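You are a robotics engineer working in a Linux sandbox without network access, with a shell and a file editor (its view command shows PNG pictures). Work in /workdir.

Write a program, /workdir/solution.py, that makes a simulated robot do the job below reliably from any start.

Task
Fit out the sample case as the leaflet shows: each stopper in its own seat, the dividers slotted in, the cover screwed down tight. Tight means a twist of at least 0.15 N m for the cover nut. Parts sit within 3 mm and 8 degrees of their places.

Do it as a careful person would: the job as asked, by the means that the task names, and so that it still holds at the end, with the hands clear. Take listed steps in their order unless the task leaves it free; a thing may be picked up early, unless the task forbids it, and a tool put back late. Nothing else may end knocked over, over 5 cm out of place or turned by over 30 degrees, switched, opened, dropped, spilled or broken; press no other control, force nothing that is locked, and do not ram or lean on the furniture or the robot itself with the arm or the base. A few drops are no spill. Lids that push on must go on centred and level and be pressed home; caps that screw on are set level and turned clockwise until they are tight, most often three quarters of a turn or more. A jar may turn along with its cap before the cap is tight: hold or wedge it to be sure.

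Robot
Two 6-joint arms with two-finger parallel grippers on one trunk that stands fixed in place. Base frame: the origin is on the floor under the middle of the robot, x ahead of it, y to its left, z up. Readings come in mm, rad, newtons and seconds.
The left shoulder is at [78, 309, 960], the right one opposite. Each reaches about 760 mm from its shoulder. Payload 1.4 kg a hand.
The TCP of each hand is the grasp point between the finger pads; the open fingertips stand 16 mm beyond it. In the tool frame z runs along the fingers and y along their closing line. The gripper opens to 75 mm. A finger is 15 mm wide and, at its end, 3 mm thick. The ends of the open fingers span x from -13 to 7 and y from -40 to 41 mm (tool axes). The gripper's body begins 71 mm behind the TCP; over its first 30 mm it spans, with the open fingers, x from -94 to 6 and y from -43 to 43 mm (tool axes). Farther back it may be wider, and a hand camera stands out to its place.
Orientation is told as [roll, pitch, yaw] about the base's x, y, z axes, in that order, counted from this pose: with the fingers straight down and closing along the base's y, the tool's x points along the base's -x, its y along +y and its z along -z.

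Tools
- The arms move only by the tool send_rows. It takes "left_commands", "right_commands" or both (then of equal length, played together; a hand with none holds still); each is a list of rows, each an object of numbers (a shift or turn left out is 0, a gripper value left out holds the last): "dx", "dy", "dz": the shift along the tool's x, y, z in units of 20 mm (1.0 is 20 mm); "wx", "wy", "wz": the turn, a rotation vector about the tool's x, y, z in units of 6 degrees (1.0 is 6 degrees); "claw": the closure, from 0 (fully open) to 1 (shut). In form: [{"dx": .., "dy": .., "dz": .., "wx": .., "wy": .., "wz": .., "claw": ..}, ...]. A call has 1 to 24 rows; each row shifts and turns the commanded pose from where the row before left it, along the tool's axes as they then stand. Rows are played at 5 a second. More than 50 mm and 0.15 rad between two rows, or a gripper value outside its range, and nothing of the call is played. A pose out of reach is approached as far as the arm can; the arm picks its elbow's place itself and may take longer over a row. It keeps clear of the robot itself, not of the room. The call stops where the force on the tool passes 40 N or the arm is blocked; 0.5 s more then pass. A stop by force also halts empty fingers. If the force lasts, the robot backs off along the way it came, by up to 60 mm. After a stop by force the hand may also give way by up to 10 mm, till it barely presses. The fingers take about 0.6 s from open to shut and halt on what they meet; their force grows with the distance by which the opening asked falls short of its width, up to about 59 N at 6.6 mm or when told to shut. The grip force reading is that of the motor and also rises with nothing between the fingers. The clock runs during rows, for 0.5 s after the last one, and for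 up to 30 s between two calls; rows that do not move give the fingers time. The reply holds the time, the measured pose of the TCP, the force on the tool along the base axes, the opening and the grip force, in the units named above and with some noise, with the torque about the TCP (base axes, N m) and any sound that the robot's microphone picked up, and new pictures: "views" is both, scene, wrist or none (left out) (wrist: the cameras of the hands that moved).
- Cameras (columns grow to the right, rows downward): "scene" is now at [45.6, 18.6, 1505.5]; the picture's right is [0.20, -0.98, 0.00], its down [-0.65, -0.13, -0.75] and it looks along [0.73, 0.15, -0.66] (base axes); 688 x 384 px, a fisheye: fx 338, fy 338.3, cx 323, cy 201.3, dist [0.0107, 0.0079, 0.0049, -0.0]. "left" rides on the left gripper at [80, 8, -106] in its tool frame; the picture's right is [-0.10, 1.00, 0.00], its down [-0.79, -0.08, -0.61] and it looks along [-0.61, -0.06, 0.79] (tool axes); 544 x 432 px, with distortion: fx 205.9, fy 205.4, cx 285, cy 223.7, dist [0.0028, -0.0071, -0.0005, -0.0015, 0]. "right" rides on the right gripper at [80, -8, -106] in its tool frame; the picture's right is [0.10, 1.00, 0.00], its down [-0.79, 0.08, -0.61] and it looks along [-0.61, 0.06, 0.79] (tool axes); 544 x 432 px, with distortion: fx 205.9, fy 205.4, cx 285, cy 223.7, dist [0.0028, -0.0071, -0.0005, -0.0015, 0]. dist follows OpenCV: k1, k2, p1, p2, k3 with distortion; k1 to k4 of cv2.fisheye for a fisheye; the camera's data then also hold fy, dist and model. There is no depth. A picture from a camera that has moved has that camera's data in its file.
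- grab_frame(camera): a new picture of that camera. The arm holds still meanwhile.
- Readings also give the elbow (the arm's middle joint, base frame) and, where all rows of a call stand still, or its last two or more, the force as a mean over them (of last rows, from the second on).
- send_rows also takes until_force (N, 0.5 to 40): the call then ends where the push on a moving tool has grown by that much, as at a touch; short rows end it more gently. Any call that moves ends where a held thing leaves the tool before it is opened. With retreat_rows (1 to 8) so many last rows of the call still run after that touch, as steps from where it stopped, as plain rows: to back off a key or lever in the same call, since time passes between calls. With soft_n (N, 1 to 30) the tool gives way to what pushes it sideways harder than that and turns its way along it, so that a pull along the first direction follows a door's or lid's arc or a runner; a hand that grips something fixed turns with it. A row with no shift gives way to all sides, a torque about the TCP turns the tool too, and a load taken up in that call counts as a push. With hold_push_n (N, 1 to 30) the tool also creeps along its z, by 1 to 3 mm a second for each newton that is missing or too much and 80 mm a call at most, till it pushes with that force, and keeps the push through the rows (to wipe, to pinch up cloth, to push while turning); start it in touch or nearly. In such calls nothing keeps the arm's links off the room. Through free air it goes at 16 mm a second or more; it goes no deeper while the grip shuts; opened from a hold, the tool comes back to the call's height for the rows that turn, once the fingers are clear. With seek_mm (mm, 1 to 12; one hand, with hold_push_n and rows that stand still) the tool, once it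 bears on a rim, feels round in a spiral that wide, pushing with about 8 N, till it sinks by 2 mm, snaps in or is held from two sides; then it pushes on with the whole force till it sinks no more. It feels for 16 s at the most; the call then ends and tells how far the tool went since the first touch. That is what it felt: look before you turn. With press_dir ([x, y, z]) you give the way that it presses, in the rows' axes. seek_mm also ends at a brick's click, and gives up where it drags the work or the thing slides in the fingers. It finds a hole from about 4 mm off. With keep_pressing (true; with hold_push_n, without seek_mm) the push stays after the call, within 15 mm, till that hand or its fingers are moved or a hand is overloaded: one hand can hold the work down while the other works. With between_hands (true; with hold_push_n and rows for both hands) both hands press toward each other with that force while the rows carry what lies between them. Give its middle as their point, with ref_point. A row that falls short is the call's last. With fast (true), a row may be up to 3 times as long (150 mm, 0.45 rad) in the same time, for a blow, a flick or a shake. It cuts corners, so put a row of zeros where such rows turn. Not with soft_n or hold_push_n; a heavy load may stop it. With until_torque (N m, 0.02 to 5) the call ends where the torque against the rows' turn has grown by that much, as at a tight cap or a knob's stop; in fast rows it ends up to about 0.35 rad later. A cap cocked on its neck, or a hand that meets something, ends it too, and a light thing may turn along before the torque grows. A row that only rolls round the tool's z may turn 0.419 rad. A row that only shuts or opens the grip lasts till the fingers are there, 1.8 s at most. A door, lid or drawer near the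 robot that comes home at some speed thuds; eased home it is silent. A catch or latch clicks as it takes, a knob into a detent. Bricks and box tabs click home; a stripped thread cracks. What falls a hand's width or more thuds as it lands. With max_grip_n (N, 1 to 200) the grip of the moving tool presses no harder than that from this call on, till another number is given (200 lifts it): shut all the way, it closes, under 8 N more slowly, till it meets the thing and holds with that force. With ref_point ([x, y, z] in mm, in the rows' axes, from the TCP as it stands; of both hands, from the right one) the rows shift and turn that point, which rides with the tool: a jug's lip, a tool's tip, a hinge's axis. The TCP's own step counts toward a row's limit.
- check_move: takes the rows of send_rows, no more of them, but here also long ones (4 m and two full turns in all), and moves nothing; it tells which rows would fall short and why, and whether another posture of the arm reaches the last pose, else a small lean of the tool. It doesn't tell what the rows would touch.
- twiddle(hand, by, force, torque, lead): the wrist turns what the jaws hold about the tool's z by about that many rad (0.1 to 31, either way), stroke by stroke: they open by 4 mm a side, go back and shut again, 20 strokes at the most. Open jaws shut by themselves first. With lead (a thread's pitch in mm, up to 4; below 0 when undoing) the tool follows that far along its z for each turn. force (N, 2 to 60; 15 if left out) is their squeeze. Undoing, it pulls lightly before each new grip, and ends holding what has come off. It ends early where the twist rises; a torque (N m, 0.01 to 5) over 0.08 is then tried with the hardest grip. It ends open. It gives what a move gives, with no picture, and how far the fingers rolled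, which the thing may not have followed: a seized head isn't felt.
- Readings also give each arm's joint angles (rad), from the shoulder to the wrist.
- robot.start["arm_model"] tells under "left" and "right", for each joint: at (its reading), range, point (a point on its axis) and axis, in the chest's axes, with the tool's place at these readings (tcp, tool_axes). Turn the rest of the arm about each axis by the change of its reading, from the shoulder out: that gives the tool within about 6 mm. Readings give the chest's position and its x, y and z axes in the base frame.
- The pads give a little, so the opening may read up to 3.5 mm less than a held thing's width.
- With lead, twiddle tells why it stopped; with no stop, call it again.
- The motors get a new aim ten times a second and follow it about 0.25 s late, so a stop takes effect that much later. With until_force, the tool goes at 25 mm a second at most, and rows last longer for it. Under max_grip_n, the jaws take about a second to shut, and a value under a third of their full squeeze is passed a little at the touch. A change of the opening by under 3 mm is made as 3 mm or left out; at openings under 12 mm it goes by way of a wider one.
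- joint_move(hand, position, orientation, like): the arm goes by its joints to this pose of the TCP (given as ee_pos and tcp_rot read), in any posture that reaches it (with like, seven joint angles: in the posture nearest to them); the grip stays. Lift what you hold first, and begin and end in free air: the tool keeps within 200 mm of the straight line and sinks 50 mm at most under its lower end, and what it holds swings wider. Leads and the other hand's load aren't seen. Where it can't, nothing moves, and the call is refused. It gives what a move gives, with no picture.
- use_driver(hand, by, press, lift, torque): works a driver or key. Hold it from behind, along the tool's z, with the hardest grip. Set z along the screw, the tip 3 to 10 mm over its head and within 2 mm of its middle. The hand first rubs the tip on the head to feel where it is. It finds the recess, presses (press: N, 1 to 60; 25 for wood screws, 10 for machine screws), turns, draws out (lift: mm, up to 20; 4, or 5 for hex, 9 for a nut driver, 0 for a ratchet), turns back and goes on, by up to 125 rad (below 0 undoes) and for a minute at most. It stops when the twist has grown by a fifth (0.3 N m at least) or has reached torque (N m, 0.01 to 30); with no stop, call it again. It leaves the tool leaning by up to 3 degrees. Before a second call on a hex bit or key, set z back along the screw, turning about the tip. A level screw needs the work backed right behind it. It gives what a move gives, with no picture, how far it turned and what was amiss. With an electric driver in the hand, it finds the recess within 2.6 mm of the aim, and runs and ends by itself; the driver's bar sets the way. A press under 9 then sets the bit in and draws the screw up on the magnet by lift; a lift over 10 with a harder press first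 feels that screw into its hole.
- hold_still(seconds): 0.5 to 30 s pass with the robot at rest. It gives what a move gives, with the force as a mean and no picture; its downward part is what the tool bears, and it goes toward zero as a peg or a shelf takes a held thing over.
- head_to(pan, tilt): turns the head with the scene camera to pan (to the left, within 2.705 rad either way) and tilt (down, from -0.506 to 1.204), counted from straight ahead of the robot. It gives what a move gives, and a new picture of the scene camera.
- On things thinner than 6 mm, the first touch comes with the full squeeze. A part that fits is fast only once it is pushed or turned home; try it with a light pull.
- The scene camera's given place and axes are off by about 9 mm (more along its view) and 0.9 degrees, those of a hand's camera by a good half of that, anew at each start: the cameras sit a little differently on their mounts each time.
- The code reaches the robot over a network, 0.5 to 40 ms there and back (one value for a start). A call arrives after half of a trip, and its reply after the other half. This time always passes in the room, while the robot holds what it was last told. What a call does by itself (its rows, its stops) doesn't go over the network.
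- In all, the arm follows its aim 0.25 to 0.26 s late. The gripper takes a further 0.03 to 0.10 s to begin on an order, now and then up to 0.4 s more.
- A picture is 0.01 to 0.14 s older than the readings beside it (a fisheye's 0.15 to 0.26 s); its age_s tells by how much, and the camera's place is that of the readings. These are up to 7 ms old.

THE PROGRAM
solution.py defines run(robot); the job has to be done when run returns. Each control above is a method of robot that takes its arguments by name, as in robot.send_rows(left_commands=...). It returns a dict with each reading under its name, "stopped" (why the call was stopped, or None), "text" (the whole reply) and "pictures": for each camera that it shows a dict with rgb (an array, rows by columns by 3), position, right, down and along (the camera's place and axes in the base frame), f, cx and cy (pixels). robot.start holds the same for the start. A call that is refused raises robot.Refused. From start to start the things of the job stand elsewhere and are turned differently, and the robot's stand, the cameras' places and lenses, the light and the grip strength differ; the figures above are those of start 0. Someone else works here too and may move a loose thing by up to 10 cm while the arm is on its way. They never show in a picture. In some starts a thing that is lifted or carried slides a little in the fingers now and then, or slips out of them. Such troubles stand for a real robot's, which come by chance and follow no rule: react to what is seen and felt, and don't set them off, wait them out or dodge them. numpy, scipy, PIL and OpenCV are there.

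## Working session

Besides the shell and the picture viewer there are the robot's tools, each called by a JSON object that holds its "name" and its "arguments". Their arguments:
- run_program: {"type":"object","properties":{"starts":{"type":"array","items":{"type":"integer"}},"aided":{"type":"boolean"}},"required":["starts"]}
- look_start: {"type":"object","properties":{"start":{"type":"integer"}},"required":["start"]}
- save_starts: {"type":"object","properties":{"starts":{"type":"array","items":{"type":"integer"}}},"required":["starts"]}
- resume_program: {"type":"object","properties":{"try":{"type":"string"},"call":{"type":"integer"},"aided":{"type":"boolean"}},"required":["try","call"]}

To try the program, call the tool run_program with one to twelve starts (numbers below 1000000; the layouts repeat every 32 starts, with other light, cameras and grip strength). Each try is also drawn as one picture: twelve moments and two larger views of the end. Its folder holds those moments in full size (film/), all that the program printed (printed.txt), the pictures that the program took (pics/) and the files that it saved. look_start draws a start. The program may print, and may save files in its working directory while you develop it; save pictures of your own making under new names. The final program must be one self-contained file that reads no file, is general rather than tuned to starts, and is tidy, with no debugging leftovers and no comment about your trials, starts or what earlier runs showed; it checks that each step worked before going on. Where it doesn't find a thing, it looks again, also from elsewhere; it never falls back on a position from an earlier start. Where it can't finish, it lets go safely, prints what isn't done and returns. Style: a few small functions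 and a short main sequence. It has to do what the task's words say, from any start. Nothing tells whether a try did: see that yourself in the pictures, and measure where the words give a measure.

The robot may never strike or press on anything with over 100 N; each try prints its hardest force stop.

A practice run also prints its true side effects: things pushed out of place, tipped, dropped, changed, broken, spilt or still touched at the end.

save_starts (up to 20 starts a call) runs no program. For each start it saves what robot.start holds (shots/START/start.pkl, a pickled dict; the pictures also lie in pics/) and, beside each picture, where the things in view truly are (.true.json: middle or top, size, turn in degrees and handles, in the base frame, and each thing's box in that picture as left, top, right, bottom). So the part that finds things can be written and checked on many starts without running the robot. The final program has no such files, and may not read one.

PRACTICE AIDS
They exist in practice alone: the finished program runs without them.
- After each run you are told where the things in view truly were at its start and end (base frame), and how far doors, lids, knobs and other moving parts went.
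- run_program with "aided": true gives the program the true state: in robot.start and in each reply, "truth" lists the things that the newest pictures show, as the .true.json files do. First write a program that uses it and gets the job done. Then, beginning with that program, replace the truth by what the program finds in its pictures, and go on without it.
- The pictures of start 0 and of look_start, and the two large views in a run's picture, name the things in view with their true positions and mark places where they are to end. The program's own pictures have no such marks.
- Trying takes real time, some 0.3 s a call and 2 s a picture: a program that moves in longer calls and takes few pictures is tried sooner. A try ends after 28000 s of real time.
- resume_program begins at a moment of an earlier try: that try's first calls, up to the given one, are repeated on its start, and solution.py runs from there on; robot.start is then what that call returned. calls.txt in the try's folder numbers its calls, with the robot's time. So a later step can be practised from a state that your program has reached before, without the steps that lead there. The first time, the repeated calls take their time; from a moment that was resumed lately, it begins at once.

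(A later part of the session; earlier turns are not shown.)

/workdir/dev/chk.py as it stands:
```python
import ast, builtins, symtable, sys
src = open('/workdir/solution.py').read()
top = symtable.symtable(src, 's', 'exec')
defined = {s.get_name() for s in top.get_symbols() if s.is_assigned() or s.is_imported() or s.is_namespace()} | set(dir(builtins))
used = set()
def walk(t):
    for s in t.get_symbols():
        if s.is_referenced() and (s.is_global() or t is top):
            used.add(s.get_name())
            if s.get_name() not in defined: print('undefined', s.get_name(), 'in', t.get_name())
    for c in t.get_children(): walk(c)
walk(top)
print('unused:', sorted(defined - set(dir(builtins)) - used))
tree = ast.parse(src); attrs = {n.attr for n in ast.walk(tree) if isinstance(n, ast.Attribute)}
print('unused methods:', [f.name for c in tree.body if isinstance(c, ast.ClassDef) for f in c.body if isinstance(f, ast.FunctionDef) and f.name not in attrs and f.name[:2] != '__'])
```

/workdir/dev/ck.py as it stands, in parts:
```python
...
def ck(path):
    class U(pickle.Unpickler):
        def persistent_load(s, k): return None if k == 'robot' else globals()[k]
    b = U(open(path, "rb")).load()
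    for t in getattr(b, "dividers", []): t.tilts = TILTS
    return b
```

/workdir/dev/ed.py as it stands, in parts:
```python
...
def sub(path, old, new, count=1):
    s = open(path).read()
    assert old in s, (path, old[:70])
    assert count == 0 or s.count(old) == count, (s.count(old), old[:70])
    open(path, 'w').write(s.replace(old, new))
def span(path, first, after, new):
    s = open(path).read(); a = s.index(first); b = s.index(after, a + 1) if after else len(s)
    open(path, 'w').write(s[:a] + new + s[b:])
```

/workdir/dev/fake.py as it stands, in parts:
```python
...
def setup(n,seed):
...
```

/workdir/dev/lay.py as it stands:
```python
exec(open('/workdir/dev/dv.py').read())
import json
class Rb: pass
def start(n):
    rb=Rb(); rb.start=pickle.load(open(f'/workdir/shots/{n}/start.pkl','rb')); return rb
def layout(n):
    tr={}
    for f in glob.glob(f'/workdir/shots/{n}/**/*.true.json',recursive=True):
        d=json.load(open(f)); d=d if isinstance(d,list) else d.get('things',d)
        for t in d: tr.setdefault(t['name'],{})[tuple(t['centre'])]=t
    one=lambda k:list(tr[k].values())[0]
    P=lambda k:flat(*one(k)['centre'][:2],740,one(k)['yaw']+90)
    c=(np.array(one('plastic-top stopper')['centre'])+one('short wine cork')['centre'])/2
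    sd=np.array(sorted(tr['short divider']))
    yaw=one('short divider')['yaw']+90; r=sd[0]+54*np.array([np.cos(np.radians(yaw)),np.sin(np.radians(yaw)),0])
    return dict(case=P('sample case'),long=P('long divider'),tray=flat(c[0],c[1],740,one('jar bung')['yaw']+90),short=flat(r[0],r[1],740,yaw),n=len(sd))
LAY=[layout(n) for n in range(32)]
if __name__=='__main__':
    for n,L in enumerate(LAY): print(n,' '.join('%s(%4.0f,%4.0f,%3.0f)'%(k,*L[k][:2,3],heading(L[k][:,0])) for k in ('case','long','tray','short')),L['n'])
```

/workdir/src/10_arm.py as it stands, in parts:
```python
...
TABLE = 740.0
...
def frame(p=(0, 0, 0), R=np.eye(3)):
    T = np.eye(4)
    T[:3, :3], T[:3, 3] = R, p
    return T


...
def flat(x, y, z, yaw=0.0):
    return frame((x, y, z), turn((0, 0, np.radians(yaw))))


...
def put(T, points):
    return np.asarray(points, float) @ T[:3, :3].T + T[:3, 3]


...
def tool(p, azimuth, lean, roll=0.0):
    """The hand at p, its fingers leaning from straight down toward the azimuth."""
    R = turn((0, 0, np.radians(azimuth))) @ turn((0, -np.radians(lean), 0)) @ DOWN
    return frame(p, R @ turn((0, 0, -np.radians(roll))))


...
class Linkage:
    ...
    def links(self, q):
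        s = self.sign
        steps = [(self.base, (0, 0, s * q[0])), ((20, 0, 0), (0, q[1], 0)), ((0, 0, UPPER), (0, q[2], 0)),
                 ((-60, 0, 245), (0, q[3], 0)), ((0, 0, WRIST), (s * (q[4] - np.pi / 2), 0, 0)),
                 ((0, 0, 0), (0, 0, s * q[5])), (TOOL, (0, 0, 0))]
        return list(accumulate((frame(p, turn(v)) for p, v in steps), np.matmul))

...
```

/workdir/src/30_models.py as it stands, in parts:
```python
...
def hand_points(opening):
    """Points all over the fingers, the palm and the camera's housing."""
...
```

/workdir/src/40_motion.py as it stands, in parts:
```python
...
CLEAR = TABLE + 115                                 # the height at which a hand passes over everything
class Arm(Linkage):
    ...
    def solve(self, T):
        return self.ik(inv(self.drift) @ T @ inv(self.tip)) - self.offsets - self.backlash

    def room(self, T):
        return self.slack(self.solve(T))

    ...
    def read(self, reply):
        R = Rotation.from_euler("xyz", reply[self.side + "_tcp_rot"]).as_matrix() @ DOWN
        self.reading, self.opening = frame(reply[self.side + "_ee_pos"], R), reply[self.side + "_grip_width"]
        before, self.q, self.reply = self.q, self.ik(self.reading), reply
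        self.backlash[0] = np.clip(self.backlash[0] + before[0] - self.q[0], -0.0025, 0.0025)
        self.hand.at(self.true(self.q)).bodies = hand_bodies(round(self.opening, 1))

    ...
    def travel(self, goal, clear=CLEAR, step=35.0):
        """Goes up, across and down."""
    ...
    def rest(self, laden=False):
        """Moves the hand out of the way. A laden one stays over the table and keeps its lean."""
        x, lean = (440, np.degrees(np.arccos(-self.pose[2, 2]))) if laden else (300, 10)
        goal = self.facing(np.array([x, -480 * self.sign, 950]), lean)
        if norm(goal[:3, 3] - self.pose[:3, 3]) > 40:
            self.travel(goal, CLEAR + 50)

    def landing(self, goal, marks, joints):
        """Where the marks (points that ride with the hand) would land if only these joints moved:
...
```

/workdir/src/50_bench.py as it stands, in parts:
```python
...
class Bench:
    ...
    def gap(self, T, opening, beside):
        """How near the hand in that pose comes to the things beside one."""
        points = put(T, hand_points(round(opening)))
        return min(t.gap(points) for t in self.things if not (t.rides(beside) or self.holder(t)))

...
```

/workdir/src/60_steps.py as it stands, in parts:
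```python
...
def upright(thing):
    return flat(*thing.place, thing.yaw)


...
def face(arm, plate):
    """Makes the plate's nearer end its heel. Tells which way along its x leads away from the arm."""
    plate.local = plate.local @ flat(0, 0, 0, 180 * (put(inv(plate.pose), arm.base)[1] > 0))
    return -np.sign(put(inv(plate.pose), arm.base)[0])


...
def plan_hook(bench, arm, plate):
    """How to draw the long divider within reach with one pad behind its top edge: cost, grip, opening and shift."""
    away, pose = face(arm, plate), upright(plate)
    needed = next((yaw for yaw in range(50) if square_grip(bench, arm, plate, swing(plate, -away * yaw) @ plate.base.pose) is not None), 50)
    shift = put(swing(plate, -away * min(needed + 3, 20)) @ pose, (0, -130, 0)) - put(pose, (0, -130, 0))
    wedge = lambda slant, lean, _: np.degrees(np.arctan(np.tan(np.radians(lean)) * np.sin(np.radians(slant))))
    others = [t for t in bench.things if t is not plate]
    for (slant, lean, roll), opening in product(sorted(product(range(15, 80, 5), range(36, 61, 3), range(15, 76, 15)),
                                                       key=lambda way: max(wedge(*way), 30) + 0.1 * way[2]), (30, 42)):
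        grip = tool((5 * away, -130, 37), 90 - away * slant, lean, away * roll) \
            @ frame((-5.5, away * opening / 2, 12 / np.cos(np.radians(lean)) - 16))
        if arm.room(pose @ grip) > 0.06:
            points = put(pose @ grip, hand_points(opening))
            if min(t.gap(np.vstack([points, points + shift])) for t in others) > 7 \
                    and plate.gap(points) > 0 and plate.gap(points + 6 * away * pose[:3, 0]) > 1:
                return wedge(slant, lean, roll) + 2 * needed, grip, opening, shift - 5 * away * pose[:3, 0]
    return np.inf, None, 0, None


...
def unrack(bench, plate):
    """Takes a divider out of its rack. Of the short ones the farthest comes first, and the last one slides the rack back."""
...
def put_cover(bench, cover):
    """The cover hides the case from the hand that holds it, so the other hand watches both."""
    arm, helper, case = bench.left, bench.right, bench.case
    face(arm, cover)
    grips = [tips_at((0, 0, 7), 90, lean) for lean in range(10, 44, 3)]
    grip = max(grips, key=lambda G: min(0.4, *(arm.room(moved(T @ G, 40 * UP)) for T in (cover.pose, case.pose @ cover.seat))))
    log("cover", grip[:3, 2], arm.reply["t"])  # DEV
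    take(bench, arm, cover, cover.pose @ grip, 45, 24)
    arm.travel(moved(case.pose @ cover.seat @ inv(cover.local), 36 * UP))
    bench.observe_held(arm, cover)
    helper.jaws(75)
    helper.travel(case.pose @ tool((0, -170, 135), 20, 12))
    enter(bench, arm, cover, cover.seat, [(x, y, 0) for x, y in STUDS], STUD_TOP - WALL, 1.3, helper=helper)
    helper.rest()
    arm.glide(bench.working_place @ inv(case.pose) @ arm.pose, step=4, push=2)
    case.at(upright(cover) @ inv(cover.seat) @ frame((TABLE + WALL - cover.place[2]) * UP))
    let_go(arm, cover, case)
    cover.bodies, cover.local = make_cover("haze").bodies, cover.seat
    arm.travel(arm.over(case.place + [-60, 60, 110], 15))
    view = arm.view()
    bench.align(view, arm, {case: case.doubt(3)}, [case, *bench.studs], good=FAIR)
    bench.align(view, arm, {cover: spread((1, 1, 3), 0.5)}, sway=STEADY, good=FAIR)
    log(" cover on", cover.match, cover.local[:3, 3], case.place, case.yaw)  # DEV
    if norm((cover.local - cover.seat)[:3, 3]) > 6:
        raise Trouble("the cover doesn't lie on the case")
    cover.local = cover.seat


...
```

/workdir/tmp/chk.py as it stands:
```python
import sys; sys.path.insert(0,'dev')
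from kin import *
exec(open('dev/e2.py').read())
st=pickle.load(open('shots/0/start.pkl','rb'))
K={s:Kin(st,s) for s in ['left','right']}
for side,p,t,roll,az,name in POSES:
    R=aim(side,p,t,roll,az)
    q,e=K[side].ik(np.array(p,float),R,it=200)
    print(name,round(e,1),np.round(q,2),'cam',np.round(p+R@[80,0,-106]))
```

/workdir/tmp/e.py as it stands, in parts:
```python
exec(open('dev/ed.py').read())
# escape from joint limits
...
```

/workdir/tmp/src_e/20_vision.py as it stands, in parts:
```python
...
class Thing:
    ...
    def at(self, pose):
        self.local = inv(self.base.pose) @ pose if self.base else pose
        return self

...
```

View /workdir/tmp/a.png

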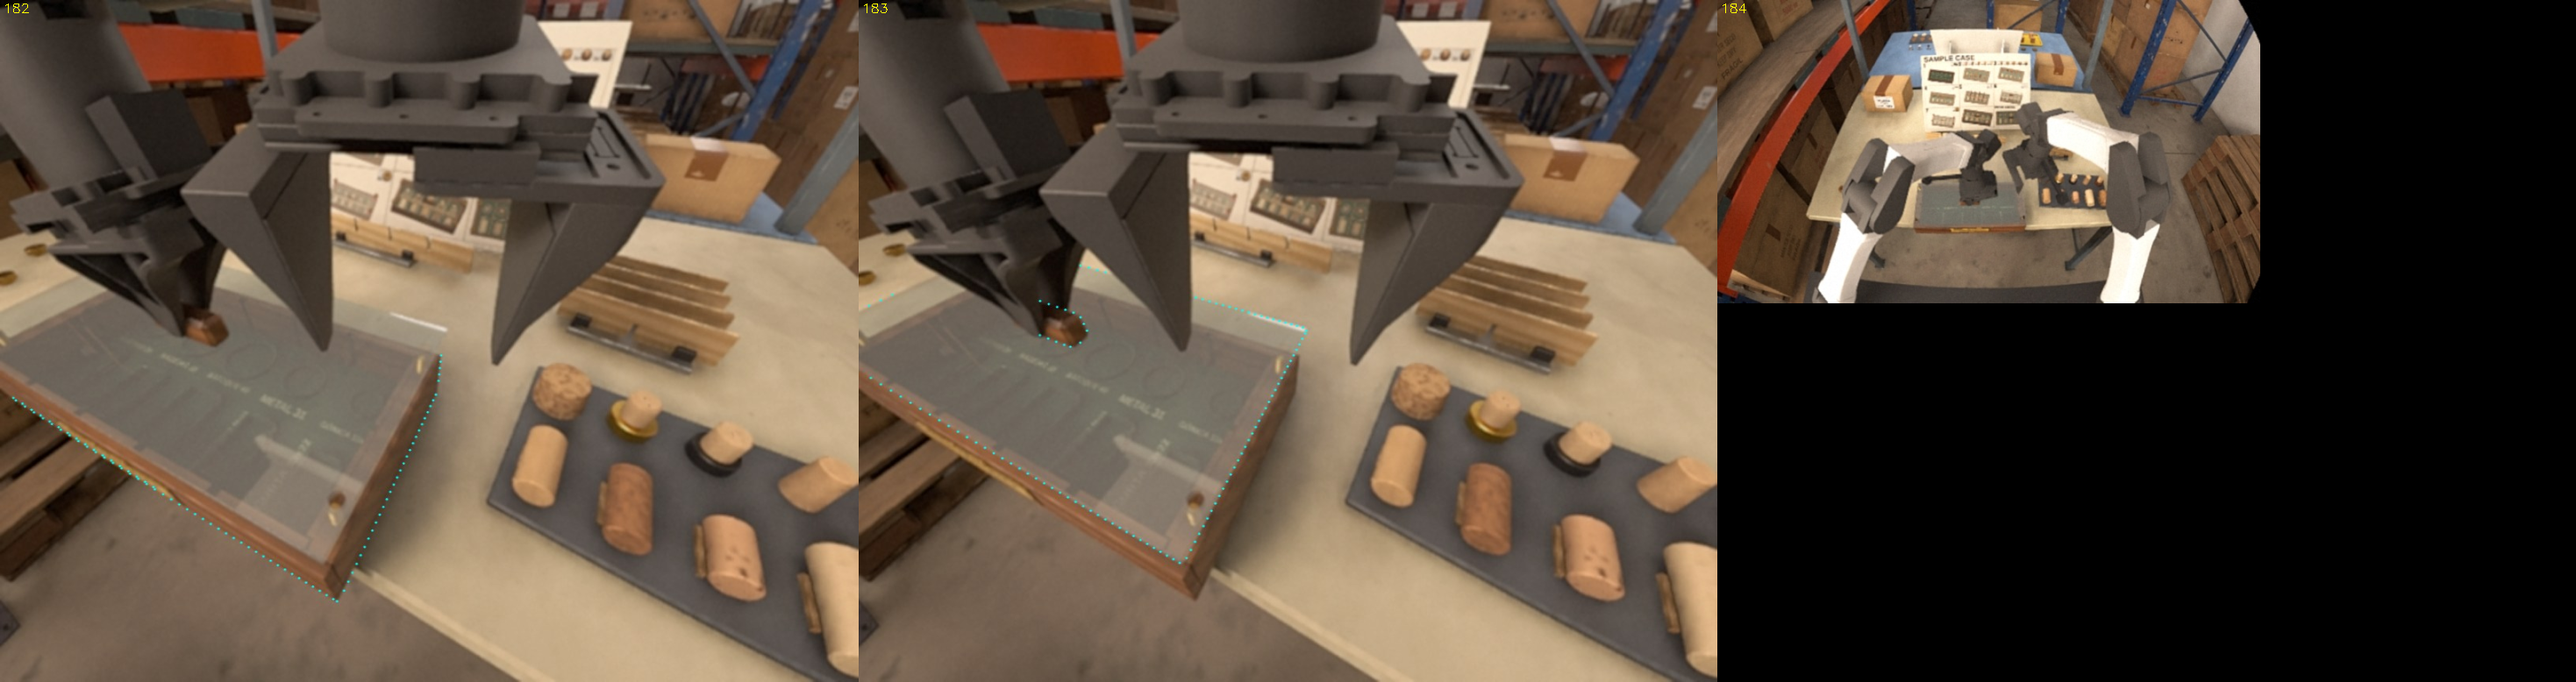

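```bash
cd /workdir && cat dev/ck.py | head -30; cat > tmp/t7.py <<'E'
exec(open('dev/ck.py').read())
for n in (186,189):
    b=ck('048_start24/tr%d'%n)
    print(b.right.reply['text'][:1500]); print(b.left.pose.round(2), b.right.pose.round(2), b.case.place)
    print([ (T[:3,3]).round() for T in b.left.links(b.left.q)][3:],[ (T[:3,3]).round() for T in b.right.links(b.right.q)][3:])
E
python tmp/t7.py
```

```text
exec(open('/workdir/dev/dv.py').read())
def ck(path):
    class U(pickle.Unpickler):
        def persistent_load(s, k): return None if k == 'robot' else globals()[k]
    b = U(open(path, "rb")).load()
    for t in getattr(b, "dividers", []): t.tilts = TILTS
    return bTraceback (most recent call last):
  File "/workdir/tmp/t7.py", line 3, in <module>
    b=ck('048_start24/tr%d'%n)
  File "<string>", line 5, in ck
FileNotFoundError: [Errno 2] No such file or directory: '048_start24/tr186'
```

```bash
cd /workdir && sed -i "s#'048_start24/tr%d'#'runs/048_start24/tr%d.ck'#" tmp/t7.py && python tmp/t7.py
```

```text
t: 549.9
left_ee_pos: [431.1, 11.0, 811.1]
left_tcp_rot: [0.04, -0.264, -1.56]
left_contact_force: [2.8, -2.5, 2.6]
left_moment: [0.25, 0.4, -0.01]
left_grip_width: 15.8
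left_grasp_force: 42.3
left_joint angles: [0.668, 0.819, 0.0, 1.337, 0.789, 1.393, -0.867]
left_elbow: [227.1, 167.7, 1139.8]
right_ee_pos: [439.2, -155.2, 881.9]
right_tcp_rot: [-0.05, -0.208, 0.386]
right_contact_force: [0.0, -0.5, -1.4]
right_moment: [-0.01, -0.07, 0.0]
right_grip_width: 74.6
right_grasp_force: 0.0
right_joint angles: [0.386, 0.534, 0.0, 1.52, 0.878, 1.62, 0.0]
right_elbow: [203.0, -241.9, 1187.0]
right hand out of reach, approached as far as the arm can: row 1 (row 1: the arm would meet the other arm; short by 27.0 mm and 0.017 rad)
right joints allow a turn about the tool's z of: [2.094, 0.0]
chest position: [0.0, 0.1, 959.9]
chest axes: [[1.0, 0.0, 0.0], [0.0, 1.0, 0.0], [0.0, 0.0, 1.0]]
head pan, tilt: [0.002, 0.899]
[[ -0.05   1.     0.02 427.96]
 [  0.97   0.05  -0.22  29.79]
 [ -0.22   0.    -0.97 809.45]
 [  0.     0.     0.     1.  ]] [[  -0.91   -0.37    0.19  436.86]
 [  -0.36    0.93    0.08 -147.22]
 [  -0.21    0.     -0.98  881.22]
 [   0.      0.      0.      1.  ]] [429.8   23.25 740.  ]
[array([ 413.,   21., 1055.]), array([424.,  12., 983.]), array([424.,  12., 983.]), array([431.,  11., 811.])] [array([ 430., -150., 1126.]), array([ 444., -144., 1053.]), array([ 444., -144., 1053.]), array([ 439., -155.,  882.])]
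t: 554.2
left_ee_pos: [431.1, 11.0, 811.1]
left_tcp_rot: [0.04, -0.264, -1.56]
left_contact_force: [3.9, -0.6, 3.0]
left_moment: [0.25, 0.39, -0.05]
left_grip_width: 15.8
left_grasp_force: 41.3
left_joint angles: [0.668, 0.819, 0.0, 1.337, 0.789, 1.393, -0.867]
left_elbow: [227.1, 167.7, 1139.8]
right_ee_pos: [436.2, -156.1, 885.4]
right_tcp_rot: [-0.049, -0.192, 0.385]
right_contact_force: [-0.1, -0.7, -1.2]
right_moment: [0.0, -0.01, 0.03]
right_grip_width: 74.6
right_grasp_force: 0.0
right_joint angles: [0.386, 0.536, 0.0, 1.506, 0.909, 1.62, -0.002]
right_elbow: [203.0, -241.9, 1187.0]
right hand out of reach, approached as far as the arm can: row 1 (row 1: the arm would meet the other arm; short by 24.0 mm and 0.017 rad)
right joints allow a turn about the tool's z of: [2.094, 0.0]
chest position: [0.0, 0.1, 959.9]
chest axes: [[1.0, 0.0, 0.0], [0.0, 1.0, 0.0], [0.0, 0.0, 1.0]]
head pan, tilt: [0.002, 0.899]
[[ -0.05   1.     0.02 427.96]
 [  0.97   0.05  -0.22  29.79]
 [ -0.22   0.    -0.97 809.45]
 [  0.     0.     0.     1.  ]] [[  -0.91   -0.37    0.18  433.88]
 [  -0.36    0.93    0.07 -148.11]
 [  -0.19    0.     -0.98  884.74]
 [   0.      0.      0.      1.  ]] [429.8   23.25 740.  ]
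[array([ 413.,   21., 1055.]), array([424.,  12., 983.]), array([424.,  12., 983.]), array([431.,  11., 811.])] [array([ 431., -150., 1129.]), array([ 444., -144., 1057.]), array([ 444., -144., 1057.]), array([ 436., -156.,  885.])]
```

```bash
cd /workdir && cp -r src tmp/src_f && python - <<'E'
exec(open('dev/ed.py').read())
sub(N,"""            self.travel(goal, CLEAR + 50)

    def landing""","""            self.travel(goal, CLEAR + 50 if laden else TABLE + 100)

    def landing""")
sub(S,"tool((0, -170, 135), 20, 12)","tool((0, -198, 135), 26, 12)")
E
cat dev/ed.py | head -20; cat dev/fake.py; cat dev/full.py; cat dev/build.sh
```

```text
A, V, M, N, B, S, H = ['/workdir/' + p for p in ('src/10_arm.py', 'src/20_vision.py', 'src/30_models.py', 'src/40_motion.py', 'src/50_bench.py', 'src/60_steps.py', 'dev/hooks.py')]
def sub(path, old, new, count=1):
    s = open(path).read()
    assert old in s, (path, old[:70])
    assert count == 0 or s.count(old) == count, (s.count(old), old[:70])
    open(path, 'w').write(s.replace(old, new))
def span(path, first, after, new):
    s = open(path).read(); a = s.index(first); b = s.index(after, a + 1) if after else len(s)
    open(path, 'w').write(s[:a] + new + s[b:])
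# ideal robot, perfect sight: finds reach/planning failures over the layouts. usage: fake.py seed n n ..
__name__='x'; exec(open('/workdir/dev/lay.py').read())
import traceback
LOWEST=[9]
def go(self,q):
    LOWEST[0]=min(LOWEST[0],self.slack(q)); self.q=np.clip(q,LOW-.05,HIGH+.03); self.hand.at(self.true(self.q))
Arm.sync=lambda s:None; Arm.relax=lambda s:None; Arm.press=lambda s,*a:None; Arm.view=lambda s:None
def follow(s,path,push=0,**o):
    for q in path: go(s,q+[0,0.007*(push>1),0,0,0,0])
    if o.get('until_torque'): raise Trouble('torque')
Arm.follow=follow
def poise(s,goal,marks,within,above=0,tilt=1): go(s,s.solve(s.lifted(goal,above))); return True
Arm.poise=poise
def lower(s,goal,marks,beyond=0): go(s,s.solve(moved(goal,-beyond*UP))); return s.height(goal,marks)
Arm.lower=lower
WIDTH=[4]
def jaws(s,o,force=200):
    s.opening=min(o,75) or WIDTH[0]; s.hand.bodies=hand_bodies(round(s.opening,1))
Arm.jaws=jaws
_take=take
def take(b,arm,t,hand,force,spare=14,width=None): WIDTH[0]=(width or t.width)-.5; _take(b,arm,t,hand,force,spare,width)
Bench.align=lambda *a,**k:.9; Bench.observe=lambda *a,**k:0; Bench.look_again=lambda *a:None
def scene(s):
    for a in s.arms: a.rest(bool(s.held(a)))
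Bench.scene=scene
def bare_table(b,view,area):
    P=area.reshape(-1,3); ok=(P[:,0]>EDGE[0])&(abs(P[:,1])<590)
    for t in b.things[1:]:
        L=put(inv(t.pose),P); ok&=~np.all(np.abs(L[:,:2])<t.corners[:,:2].max(0)+6,1)
    return ok.reshape(area.shape[:2])
EDGE=[0]
def setup(n,seed):
    rng=np.random.default_rng(seed*100+n); L=LAY[n]; b=Bench(start(n))
    off=flat(*rng.normal(0,5,2),0); J=lambda T:off@T
    for a in b.arms: a.offsets=rng.normal((0,5,0,25,0,0),(18,7,14,30,22,30))/1000; a.reply={'t':0,a.side+'_moment':[0,0,.5]}; go(a,a.q)
    b.case.at(J(L['case'])); b.tray.at(J(L['tray'])); b.long_rack.at(J(L['long'])); b.short_rack.at(J(L['short']))
    b.cover.at(flat(rng.uniform(550,685),rng.uniform(282,330),TABLE,rng.uniform(-110,-70))); EDGE[0]=b.case.place[0]-210
    for nut,y in zip(b.nuts,(135,65,-35,-110)): nut.at(flat(EDGE[0]+rng.uniform(45,105),y+rng.uniform(-18,18),TABLE))
    b.things=[b.table,b.case,*b.studs,b.tray,*b.stoppers,b.short_rack,*b.short_dividers,b.long_rack,b.long_divider,b.cover,*b.nuts]
    b.case.home,b.cover.home=b.case.pose,b.cover.pose
    return b
if sys.argv[0].endswith('fake.py'):
  for n in map(int,sys.argv[2:]):
    b=setup(n,int(sys.argv[1])); out=[]
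    for name,step,*things in plan(b)[1:]:
        if 'checked' in name: continue
        LOWEST[0]=9
        try: step(b,*things)
        except Trouble as e: out.append(f'FAIL {name}: {e} @{[f.name for f in traceback.extract_tb(e.__traceback__)][1:]}'); break
        if LOWEST[0]<0.0: out.append('%s %.2f'%(name[:18],LOWEST[0]))
    print(n,'; '.join(out),flush=True)
def main(robot):
    robot = Counted(robot)
    _run(robot)
    log("END", robot.t, "real", int(time.time() - _T0))
#!/bin/bash
# usage: dev/build.sh [dev files appended after the source]
cd /workdir; cat src/*.py "$@" > solution.py; python -c "import ast;ast.parse(open('solution.py').read())" && wc -l solution.py
```

```bash
cd /workdir && cat src/50_bench.py
```

```text
# ---------------------------------------------------------------- knowing where things are

FAIR, GOOD, FINE = 0.42, 0.55, 0.74                 # how well an outline matches
SWAY = spread((0, 0, 1.5), (0.3, 0.3, 0))           # how far a calibrated hand may be off in height and tilt
STEADY = np.zeros(6)
IN_CLIPS = spread((0.1, 2, 0), (0, 2, 0))           # how a divider sits in its rack


class Bench:
    """The robot, and what it knows of the things on the table."""

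    def __init__(self, robot):
        self.robot, self.left, self.right = robot, Arm(robot, "left"), Arm(robot, "right")
        self.arms = self.left, self.right
        self.table, self.tray, self.cover = make_table(), make_tray(), make_cover()
        self.long_rack = make_rack("long rack", (18, 70), 60, (0,))
        self.short_rack = make_rack("short rack", (72, 55), 45, RACK_PLACES)
        self.stoppers = [t.on(self.tray, t.home) for t in make_stoppers()]
        self.case = make_case(self.stoppers)
        self.long_divider = make_long_divider().on(self.long_rack, flat(0, 0, BOARD), IN_CLIPS)
        self.short_dividers = [make_short_divider().on(self.short_rack, flat(x, 0, BOARD), IN_CLIPS) for x in RACK_PLACES]
        self.studs = [make_stud().on(self.case, flat(x, y, WALL)) for x, y in STUDS]
        self.nuts = [make_nut() for _ in STUDS]
        self.small_things, self.dividers = self.stoppers + self.nuts, [self.long_divider, *self.short_dividers]
        self.parts, self.racks = [*self.small_things, *self.dividers, self.cover], (self.long_rack, self.short_rack)
        self.things, self.sights, self.scene_pose = [], [], None

    def group(self, thing):
        return [t for t in self.things if t.rides(thing)]

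    def in_view(self, arm):
        return self.things + [self.left.hand, self.right.hand] if arm else self.things

    def plays(self, base):
        return {t: t.play for t in self.group(base) if t.play is not None}

    def other(self, arm):
        return self.left if arm is self.right else self.right

    def nearest(self, place):
        return min((arm for arm in self.arms if not self.held(arm)), key=lambda arm: norm(place[:2] - arm.base[:2]))

    def held(self, arm):
        return next((t for t in self.things if t.base is arm.hand), None)

    def holder(self, thing):
        return next((arm for arm in self.arms if thing.base is arm.hand), None)

    def scene(self):
        for arm in self.arms:
            arm.rest(bool(self.held(arm)))
        return View(self.robot.grab_frame(camera="scene")["pictures"]["scene"], self.scene_pose)

    def align(self, view, arm, loose, wanted=None, sway=SWAY, starts=(None,), widths=(1, 3), good=GOOD, enough=FINE):
        """Fits the loose things to the picture, from several starts and ever more widely until it matches well.
        Keeps the best fit and tells its match, if that is good enough."""
        things = self.in_view(arm)
        wanted = wanted or [t for t in self.things if any(map(t.rides, loose))]
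        state = lambda: (view.pose, [(t.local, t.seen, t.match) for t in things])

        def restore(camera, rest):
            view.pose = camera
            for thing, own in zip(things, rest):
                thing.local, thing.seen, thing.match = own

        before = state()
        best, kept = good, None
        for start, width in product(starts, widths):
            restore(*before)
            if start is not None:
                next(iter(loose)).at(start)
            match = fit(view, things, {t: s * width for t, s in loose.items()}, wanted, arm and arm.hand, sway)
            show(view, things, wanted, match)  # DEV
            if match > best:
                best, kept = match, state()
            if match > max(enough, good):
                break
        if best < 0.62: restore(*before); dump(self, view, arm, loose, wanted, sway)  # DEV
        restore(*kept or before)
        if arm:
            arm.drift = arm.pose @ inv(arm.true(arm.q)) @ arm.drift
        return best if kept else 0

    def search(self, view, arm, thing, centre, half, yaws, z=TABLE, sway=SWAY, good=GOOD):
        """Looks for a thing in an area of a picture."""
        found = [best for best, *_ in spot(view, self.in_view(arm), thing, centre, half, turns(yaws), z, count=3)]
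        log("  spot", thing.name, np.array([gain for gain, _ in found]))  # DEV
        return self.align(view, arm, {thing: thing.doubt(4)}, sway=sway, starts=[pose for _, pose in found], good=good)

    def close_view(self, place):
        """Pictures of a place from three sides, by the nearest free hand."""
        arm, views = self.nearest(place), []
        self.other(arm).rest()
        arm.jaws(75)
        for roll in (-85, 0, 85):
            pose = arm.raised(arm.over(np.array([*place[:2], CLEAR]), 4, roll) @ frame((30, 0, 0)), 0)
            if arm.room(pose) > 0:
                arm.travel(pose)
                views.append(arm.view())
        return Views(views or [self.scene()])

    def find(self, thing, centre, half, yaws, scene):
        """Looks for a thing on the table: from the head, and if need be from a hand."""
        if not (self.search(scene, None, thing, centre, half, yaws, sway=STEADY, good=FAIR if thing is self.case else 0.5)
                or self.search(self.close_view(np.array(centre)), None, thing, centre, half, yaws, sway=STEADY)):
            raise Trouble(f"the {thing.name} isn't to be seen")

    def clearance(self, thing):
        """How high a thing is above what lies under its middle. A large one may lean, and counts from the table."""
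        drops = [body.hit(put(inv(t.pose), thing.centre), -t.pose[2:3, :3])[0]
                 for t in (self.case, self.tray, self.cover) for body in t.bodies if body.trust and thing in self.small_things]
        return put(thing.pose, thing.corners)[:, 2].min() - max(thing.centre[2] - min(drops, default=np.inf), TABLE)

    def pick_out(self, view, thing, place):
        """The best match for a part near a place, however it lies, and its pose."""
        near = lambda t: np.all(np.abs(put(inv(t.pose), place)[:2]) < t.corners[:, :2].max(0) + thing.corners.max() + 40)
        bases = list(filter(near, (self.case, self.tray, *self.racks)))
        for base in bases:
            self.align(view, None, {base: base.doubt(3)} | self.plays(base), sway=STEADY, good=FAIR)
        for part, base in product(view.parts, bases[:1]):
            self.align(part, None, {}, self.group(base), spread(2, 0.4), widths=[1])
        others, best = [t.centre for t in self.parts if t is not thing], (0, None)
        loose, least = {thing: spread(4, 9 - 9 * thing.spin)}, GOOD if thing in self.small_things else FAIR
        found = [options for z in (0, 10, 24, 46)[:1 + 3 * len(bases)]
                 for options in spot(view, self.things, thing, place, 80, stances(thing), TABLE + z, count=3)]
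        for options in sorted(found, key=lambda options: -options[0][0])[:6]:
            starts = [T for rank, (gain, T) in enumerate(options) if gain > -0.1 and (rank < 4 or abs(T[2, :3] @ thing.spin) > 0.5)]
            if seen := self.align(view, None, loose, sway=STEADY, starts=starts, widths=[1], good=0.25, enough=1):
                seen = self.align(view, None, loose, sway=STEADY, widths=(0.4, 0.8), good=seen) or seen
            log("  gain", options[0][0], seen, thing.place, thing.pose[:3, :3] @ thing.axis) if seen > least else None  # DEV
            if seen > max(best[0], least) and thing.seen > 25 and self.clearance(thing) > -6 and norm(others - thing.centre, axis=1).min() > 12:
                best = seen, thing.pose
            if best[0] > 0.8:
                break
        return best

    def tell_edge(self, view, plate):
        """Tells from its notches which way round a divider lies."""
        def contrast(part, pose):
            points = put(pose, plate.notches + np.outer((-6, 0, 6), (0, 1, 0))[:, None])
            before, notch, behind = part.sample(part.tones, part.pixels(points))
            return np.minimum(norm(notch - before, axis=1), norm(notch - behind, axis=1)) @ part.shows(points[1])

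        plate.at(max(plate.pose, plate.pose @ frame(2 * plate.middle, DOWN), key=lambda T: sum(contrast(part, T) for part in view.parts)))

    def tell_side(self, view, nut):
        """Tells from the height of its dark hole which side of a nut is up."""
        over = frame(2 * nut.bodies[-1].middle, DOWN)
        pose, heights = nut.pose if nut.pose[2, 2] > 0 else nut.pose @ over, []
        bore = np.arange(5, 20, 0.25)[:, None, None] * UP + [2 * T[:3, 0] for T in turns(range(0, 360, 45))]
        for part in view.parts:
            self.align(part, None, {nut.at(pose): spread(3, 0)}, sway=STEADY)
            heights.append(bore[part.sample(part.tones, part.pixels(put(nut.pose, bore)))[..., 0].mean(1).argmin(), 0, 2])
        nut.at(pose @ over if np.median(heights) > 11.6 else pose)

    def find_part(self, thing, scene):
        """Looks closely for a part: wherever the head sees its like, and where it was. Gives the pictures."""
        last, best = thing.on(None).place.copy(), (0, None, None)
        hints = [top for top, *_ in spot(scene, self.things, thing, (590, 0), (240, 590), stances(thing), TABLE + 4, count=4)]
        hints = sorted(((gain - norm(T[:3, 3] - last) / 2000, *put(T, thing.middle)) for gain, T in hints), reverse=True)
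        log("  hints", *np.array(hints)[:, :3])  # DEV
        thing.astray = True
        for place in np.insert(np.array(hints)[:, 1:], int(hints[0][0] > 0.1), last, 0):
            view = self.close_view(place)
            best = max(best, (*self.pick_out(view, thing, place), view), key=lambda sight: sight[0])
            if best[0] > 0.65:
                break
        seen, pose, view = best
        thing.at(pose if seen else flat(*last))
        if not seen:
            raise Trouble(f"the {thing.name} isn't to be seen")
        if thing in self.dividers:
            self.tell_edge(view, thing)
        if thing in self.nuts and abs(pose[2, 2]) > 0.7:
            self.tell_side(view, thing)
        if self.clearance(thing) < 3:
            thing.at(moved(thing.pose, -self.clearance(thing) * UP))
        return view

    def look_again(self, *things):
        """Finds things anew that may have been moved or dropped, and what they may have knocked aside."""
        scene = self.scene()
        for thing in things:
            if thing in self.small_things and thing.base not in self.studs or thing in self.parts and not thing.base:
                view = self.find_part(thing, scene)
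                near = lambda t: 0 < norm(t.place - thing.place) < thing.corners.max() + 50 and t.base not in self.studs
                for neighbour in filter(near, self.nuts if self.cover.base else self.small_things):
                    if not self.align(view, None, {neighbour: neighbour.doubt(2)}, sway=STEADY, widths=[1], good=FAIR):
                        with suppress(Trouble):
                            self.find_part(neighbour, scene)
            elif not thing.base:
                with suppress(Trouble):     # what has fallen may hide it; it is looked at again before it is used
                    self.find(thing, thing.place, 130, thing.yaw + np.arange(-45, 46, 5), scene)
            log("  again", thing.name, thing.place, thing.yaw)  # DEV

    def observe_held(self, arm, thing, view=None):
        """Corrects a thing's place in the fingers, where it can slide and tip between the pads."""
        across = np.abs(thing.local[1, :3])
        slip = spread(1.2 - across, 0.3 + across * min(60 / np.abs(thing.corners).max(), 2))
        slip[5] *= not thing.round
        return self.align(view or arm.view(), arm, {thing: slip}, sway=STEADY, widths=(1, 3, 8), good=FAIR)

    def observe_across(self, helper, plate):
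        """Corrects the place of the held cover, or a divider's within its own plane, as the other hand sees it against the case."""
        view, slip = helper.view(), spread(1.5, 0.5) if plate is self.cover else spread((0, 1.5, 1.5), (1.2, 0, 0))
        self.align(view, helper, {}, self.group(self.case), spread(2, 0.4), good=FAIR)
        return self.align(view, helper, {plate: slip}, sway=STEADY, good=FAIR)

    def observe(self, arm, thing, mm=2.0, view=None):
        """Corrects a thing's place, as this arm sees it now, along with what it rides on. Tells by how much."""
        view, before, whole = view or arm.view(), thing.pose, thing.base or thing
        if thing.astray:        # it has been seen from three sides, while this picture may show little of it
            widths = (1, 3) if thing in self.dividers else [1]
            if not (self.align(view, arm, {thing: thing.doubt(mm)}, sway=STEADY, widths=widths) and thing.seen > 15):
                thing.at(before)
            return norm(thing.place - before[:3, 3])
        seen = self.align(view, arm, {whole: whole.doubt(mm)}, good=0.2)
        if seen < GOOD and whole not in self.small_things:
            around = whole.place, 40, whole.yaw + np.arange(-12, 13, 4)
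            seen = self.search(view, arm, whole, *around, good=seen + 0.05) or seen
        if plays := self.plays(whole):
            seen = self.align(view, arm, {whole: whole.doubt(1.5)} | plays, good=FAIR) or seen
        elif seen and thing is not whole:
            seen = self.align(view, arm, {thing: thing.doubt(1)}, sway=STEADY)
        if seen < (GOOD if thing in self.small_things else FAIR):
            raise Trouble(f"the {thing.name} isn't where it was")
        return norm(thing.place - before[:3, 3])

    def gap(self, T, opening, beside):
        """How near the hand in that pose comes to the things beside one."""
        points = put(T, hand_points(round(opening)))
        return min(t.gap(points) for t in self.things if not (t.rides(beside) or self.holder(t)))

    def ease(self, arm, T, opening, beside):
        """How much room a hand pose leaves the joints, and the fingers among the other things."""
        room = min(arm.room(T), arm.room(moved(T, 30 * UP)))
        return room - 99 if room < 0.03 else min(20 * room, 7) + np.interp(self.gap(T, opening, beside), (-15, 0, 5), (-45, 0, 5))

    def roomiest(self, arm, poses, opening, beside):
        return max(poses, key=lambda T: self.ease(arm, T, opening, beside))

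    def calibrate(self):
        """Looks at the case from many sides to learn where the hands and their cameras truly are."""
        self.sights = []
        for arm in self.arms:
            arm.jaws(40)
            eyes = []
            for x, y, z, lean, roll in POSTS:
                arm.travel(arm.over(self.case.place + [x, -y * arm.sign, z], lean, roll))
                view, case = arm.view(), self.case.pose
                sway = spread((0, 0, 8), (2, 2, 0)) / (1 + len(eyes)) ** 0.5
                if self.search(view, arm, self.case, self.case.place, 50, self.case.yaw + np.arange(-9, 10, 3), sway=sway):
                    sight, held = inv(self.case.pose) @ view.pose, arm.pose
                    fit(view, self.in_view(arm), {arm.hand: spread(6 / (1 + len(eyes)), 0.4)})
                    if arm.hand.match > GOOD:
                        eye = inv(arm.pose) @ view.pose
                        eyes.append(np.r_[eye[:3, 3], angle(eye)])
                        arm.eye = twist(np.median(eyes, 0))
                    self.sights.append((arm, arm.q + arm.backlash, sight))
                    self.case.at(case)
                    scatter = self.adjust()
            if len(eyes) < 3 or scatter > 2:
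                raise Trouble(f"the {arm.side} hand's camera doesn't see the case and the fingers steadily")
            log(arm.side, "eyes", len(eyes), np.std(eyes, 0) * [1, 1, 1, 57, 57, 57])  # DEV
            arm.rest()

    def adjust(self):
        """Sets the joint offsets and the case's place so that they explain all sights of the case. Tells how well."""
        start = self.case.pose

        def misses(x):
            self.case.at(start @ flat(20 * x[0], 20 * x[1], 0, 3 * x[2]))
            for arm, own in zip(self.arms, x[3:].reshape(2, 12)):
                arm.offsets, arm.tip, arm.drift = own[:6] * 0.025, twist(own[6:] * spread(1.5, 0.4)), np.eye(4)
            errors = [inv(arm.true(q - arm.backlash)) @ self.case.pose @ sight @ inv(arm.eye) for arm, q, sight in self.sights]
            errors = np.array([np.r_[E[:3, 3], 250 * angle(E)] for E in errors]).ravel()
            return np.r_[errors / (1 + (errors / 4) ** 2) ** 0.25, x]

        left = misses(least_squares(misses, np.zeros(27), ftol=1e-4).x)[:-27]
        if len(self.sights) % 8 == 0: log("  adjust", left.reshape(-1, 6).std(0), left.std(), self.case.place, self.case.yaw)  # DEV
        return left.std()

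    def survey(self):
        """Finds the case, calibrates all three cameras on it, and then finds the rest."""
        self.things, self.scene_pose = [self.table, self.case, *self.studs], None
        self.robot.head_to(pan=0, tilt=0.9)
        self.find(self.case, (585, 0), 160, range(-30, 31, 3), self.scene())
        self.calibrate()
        view, case = self.scene(), self.case.pose
        self.search(view, None, self.case, self.case.place, 50, self.case.yaw + np.arange(-6, 7, 3), sway=STEADY, good=0.3)
        view.pose = case @ inv(self.case.pose) @ view.pose
        self.case.at(case)
        if not self.align(view, None, {}, [self.case], spread(8, (0.7, 0.7, 1)), good=FAIR):
            raise Trouble("the case isn't to be seen")
        self.scene_pose = view.pose
        for things, *area in [([self.tray, *self.stoppers], (505, -345), 140, range(-40, 41, 4)),
                              ([self.short_rack, *self.short_dividers], (715, -310), 140, range(-60, 61, 6)),
                              ([self.long_rack, self.long_divider], (725, -20), (120, 180), range(-30, 31, 3)),
                              ([self.cover], (625, 315), 150, range(-130, -49, 5)),
                              *(([nut], (470, 0), (110, 240), [0]) for nut in self.nuts)]:
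            self.things += things
            self.find(things[0], *area, view)
        for nut, pose in zip(self.nuts, sorted((nut.pose for nut in self.nuts), key=lambda T: -T[1, 3])):
            nut.at(pose)
        self.case.home, self.cover.home = self.case.pose, self.cover.pose


POSTS = [(-60, 130, 170, 20, 0), (-20, 90, 125, 28, 0), (-30, 120, 120, 14, 95), (-40, 50, 115, 22, -95),
         (-140, 60, 120, 0, 0), (-120, 130, 115, 0, -60), (-10, 0, 115, 38, 30), (-110, -50, 120, 20, -30)]
```

```bash
cd /workdir && export OMP_NUM_THREADS=1 OPENBLAS_NUM_THREADS=1; dev/build.sh dev/hooks.py dev/full.py; cat dev/lay.py | head -20; cat > tmp/t8.py <<'E'
import sys
seeds=list(map(int,sys.argv[1].split(','))); lays=list(map(int,sys.argv[2].split(','))); sys.argv=['x']
exec(open('/workdir/dev/fake.py').read())
for n in lays:
  for seed in seeds:
    b=setup(n,seed); OUT=[]
    log=lambda *a: OUT.append(' '.join(str(np.round(x,1)) if not isinstance(x,str) else x for x in a))
    b.case.at(flat(440,0,TABLE))
    for k,nut in enumerate(b.nuts): nut.at(flat(450,500+k*20,TABLE))
    try: unrack(b,b.long_divider); print(n,seed,'ok',sum('hook' in o for o in OUT),flush=True)
    except Trouble as e: print(n,seed,e,b.left.offsets,b.right.offsets); print('\n'.join(OUT))
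E
(python tmp/t8.py 1,2,3,4,5,6,7,8 25,10 > tmp/o1.txt &  python tmp/t8.py 1,2,3,4,5,6,7,8 19,29 > tmp/o2.txt; wait); cat tmp/o1.txt tmp/o2.txt | cut -c1-200 | paste -sd'|' | sed 's/| rack/\n rack/g' | cut -c1-900
```

```text
2150 solution.py
exec(open('/workdir/dev/dv.py').read())
import json
class Rb: pass
def start(n):
    rb=Rb(); rb.start=pickle.load(open(f'/workdir/shots/{n}/start.pkl','rb')); return rb
def layout(n):
    tr={}
    for f in glob.glob(f'/workdir/shots/{n}/**/*.true.json',recursive=True):
        d=json.load(open(f)); d=d if isinstance(d,list) else d.get('things',d)
        for t in d: tr.setdefault(t['name'],{})[tuple(t['centre'])]=t
    one=lambda k:list(tr[k].values())[0]
    P=lambda k:flat(*one(k)['centre'][:2],740,one(k)['yaw']+90)
    c=(np.array(one('plastic-top stopper')['centre'])+one('short wine cork')['centre'])/2
    sd=np.array(sorted(tr['short divider']))
    yaw=one('short divider')['yaw']+90; r=sd[0]+54*np.array([np.cos(np.radians(yaw)),np.sin(np.radians(yaw)),0])
    return dict(case=P('sample case'),long=P('long divider'),tray=flat(c[0],c[1],740,one('jar bung')['yaw']+90),short=flat(r[0],r[1],740,yaw),n=len(sd))
LAY=[layout(n) for n in range(32)]
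if __name__=='__main__':
    for n,L in enumerate(LAY): print(n,' '.join('%s(%4.0f,%4.0f,%3.0f)'%(k,*L[k][:2,3],heading(L[k][:,0])) for k in ('case','long','tray','short')),L['n'])
25 1 ok 2|25 2 the long divider stays out of reach [-0.03 -0.   -0.    0.04 -0.01  0.07] [-0.02  0.   -0.01  0.05  0.01 -0.05]
 rack [755.4  -6.2 740. ] -4.0 [0. 0. 8.] [  0.   0. 180.]|25 3 ok 2|25 4 the long divider stays out of reach [ 0.01 -0.   -0.02  0.05 -0.02  0.01] [ 0.02  0.02 -0.02  0.06 -0.01  0.04]
 rack [756.8  -3.  740. ] -4.0 [0. 0. 8.] [  0.   0. 180.]|25 5 ok 2|25 6 ok 2|25 7 ok 2|25 8 ok 2|10 1 ok 2|10 2 ok 2|10 3 ok 2|10 4 ok 2|10 5 ok 2|10 6 ok 2|10 7 ok 2|10 8 ok 2|19 1 ok 2|19 2 ok 2|19 3 ok 2|19 4 ok 2|19 5 ok 2|19 6 ok 2|19 7 the long divider stays out of reach [ 0.01  0.   -0.01 -0.04 -0.04  0.04] [-0.    0.    0.01 -0.   -0.01 -0.04]
 rack [766.5  -8.7 740. ] -3.0 [0. 0. 8.] [  0.   0. 180.]|19 8 ok 2|29 1 ok 2|29 2 ok 2|29 3 ok 2|29 4 ok 2|29 5 ok 2|29 6 ok 2|29 7 ok 2|29 8 ok 2
```

```bash
cd /workdir && export OMP_NUM_THREADS=1 OPENBLAS_NUM_THREADS=1; ls runs/*start25/*.ck runs/*start19/*.ck runs/*start51/*.ck 2>/dev/null | awk -F/ '!s[$2]++'; cat > tmp/t9.py <<'E'
import sys
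sys.argv=['x']
exec(open('/workdir/dev/fake.py').read())
def best(b,tag):
  plate=b.long_divider
  for arm in b.arms:
    away, pose = face(arm, plate), upright(plate); others = [t for t in b.things if t is not plate]; R=[]
    for slant,lean,roll,opening,depth in product(range(15,91,5),range(36,76,3),range(15,91,15),(30,42,54),(12,8)):
        grip = tool((5 * away, -130, 37), 90 - away * slant, lean, away * roll) @ frame((-5.5, away * opening / 2, depth / np.cos(np.radians(lean)) - 16))
        r=arm.room(pose@grip)
        if r>-0.1: R.append((r,slant,lean,roll,opening,depth,grip))
    R.sort(key=lambda x:-x[0]); k=0
    for r,slant,lean,roll,opening,depth,grip in R:
        points = put(pose @ grip, hand_points(opening))
        if plate.gap(points) > 0 and plate.gap(points + 6 * away * pose[:3, 0]) > 1 and min(t.gap(points) for t in others)>7:
            print(tag,arm.side,round(r,3),slant,lean,roll,opening,depth,arm.solve(pose@grip).round(2)); k+=1
            if k>2: break
for n,s in ((25,2),(25,4),(19,7)):
    b=setup(n,s); b.case.at(flat(440,0,TABLE)); best(b,(n,s))
E
python tmp/t9.py
```

```text
runs/043_start51/tr279.ck
runs/046_start19/pk102.ck
runs/047_start19/pk068.ck
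runs/048_start25/tr074.ck
(25, 2) left 0.044 60 57 45 42 8 [ 0.28  1.5   0.49  0.15  1.29 -1.04]
(25, 2) left 0.033 65 57 45 42 8 [ 0.3   1.51  0.48  0.14  1.38 -0.98]
(25, 2) left 0.003 55 57 45 42 8 [ 0.25  1.52  0.45  0.19  1.21 -1.11]
(25, 2) right 0.373 65 57 45 42 8 [ 0.3   1.34  0.82 -0.06  1.5  -0.77]
(25, 2) right 0.331 45 57 45 30 8 [ 0.21  1.35  0.78  0.04  1.14 -1.03]
(25, 2) right 0.31 55 57 30 42 8 [ 0.25  1.35  0.76  0.02  1.31 -0.64]
(25, 4) left 0.039 60 57 45 42 8 [ 0.23  1.51  0.49  0.15  1.3  -1.  ]
(25, 4) left 0.03 65 57 45 42 8 [ 0.25  1.51  0.48  0.14  1.39 -0.93]
(25, 4) left -0.01 55 57 45 42 8 [ 0.21  1.53  0.44  0.2   1.21 -1.06]
(25, 4) right 0.353 65 57 45 42 8 [ 0.27  1.34  0.8  -0.06  1.52 -0.86]
(25, 4) right 0.313 45 57 45 30 8 [ 0.19  1.35  0.76  0.04  1.16 -1.12]
(25, 4) right 0.288 55 57 30 42 8 [ 0.22  1.35  0.74  0.02  1.34 -0.73]
(19, 7) right 0.217 55 57 45 42 8 [ 0.23  1.4   0.67  0.09  1.31 -0.93]
(19, 7) right 0.206 60 57 45 42 8 [ 0.25  1.41  0.66  0.08  1.4  -0.86]
(19, 7) right 0.165 65 57 45 42 8 [ 0.27  1.43  0.62  0.09  1.49 -0.8 ]
```

```bash
cd /workdir && export OMP_NUM_THREADS=1 OPENBLAS_NUM_THREADS=1; python - <<'E'
exec(open('dev/ed.py').read())
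span(S,"    for (slant, lean, roll), opening in product(sorted(","        if arm.room(pose @ grip) > 0.06:","""    ways = sorted(product(range(15, 80, 5), range(36, 61, 3), range(15, 76, 15)), key=lambda way: max(wedge(*way), 30) + 0.1 * way[2])
    for depth, (slant, lean, roll), opening in product((12, 10, 8), ways, (30, 42)):
        grip = tool((5 * away, -130, 37), 90 - away * slant, lean, away * roll) \\
            @ frame((-5.5, away * opening / 2, depth / np.cos(np.radians(lean)) - 16))
""")
sub(S,"return wedge(slant, lean, roll) + 2 * needed, grip","return wedge(slant, lean, roll) + 2 * needed - 10 * depth, grip")
E
dev/build.sh dev/hooks.py dev/full.py
(python tmp/t8.py 2,4,9,10,11,12,13,14,15,16 25 > tmp/o1.txt &  python tmp/t8.py 7,9,10,11,12,13,14,15,16 19 > tmp/o2.txt; wait); cat tmp/o1.txt tmp/o2.txt | cut -c1-200 | paste -sd'|' | sed 's/| rack/\n rack/g' | cut -c1-900; python dev/chk.py
```

```text
2150 solution.py
25 2 ok 2|25 4 ok 2|25 9 ok 2|25 10 ok 2|25 11 ok 2|25 12 ok 2|25 13 ok 2|25 14 ok 2|25 15 ok 2|25 16 ok 2|19 7 ok 2|19 9 ok 2|19 10 ok 2|19 11 ok 2|19 12 ok 2|19 13 ok 2|19 14 ok 2|19 15 ok 2|19 16 ok 2
unused: ['extra', 'load', 'os', 'renew', 'snap', 'spy', 'truth']
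unused methods: []
```

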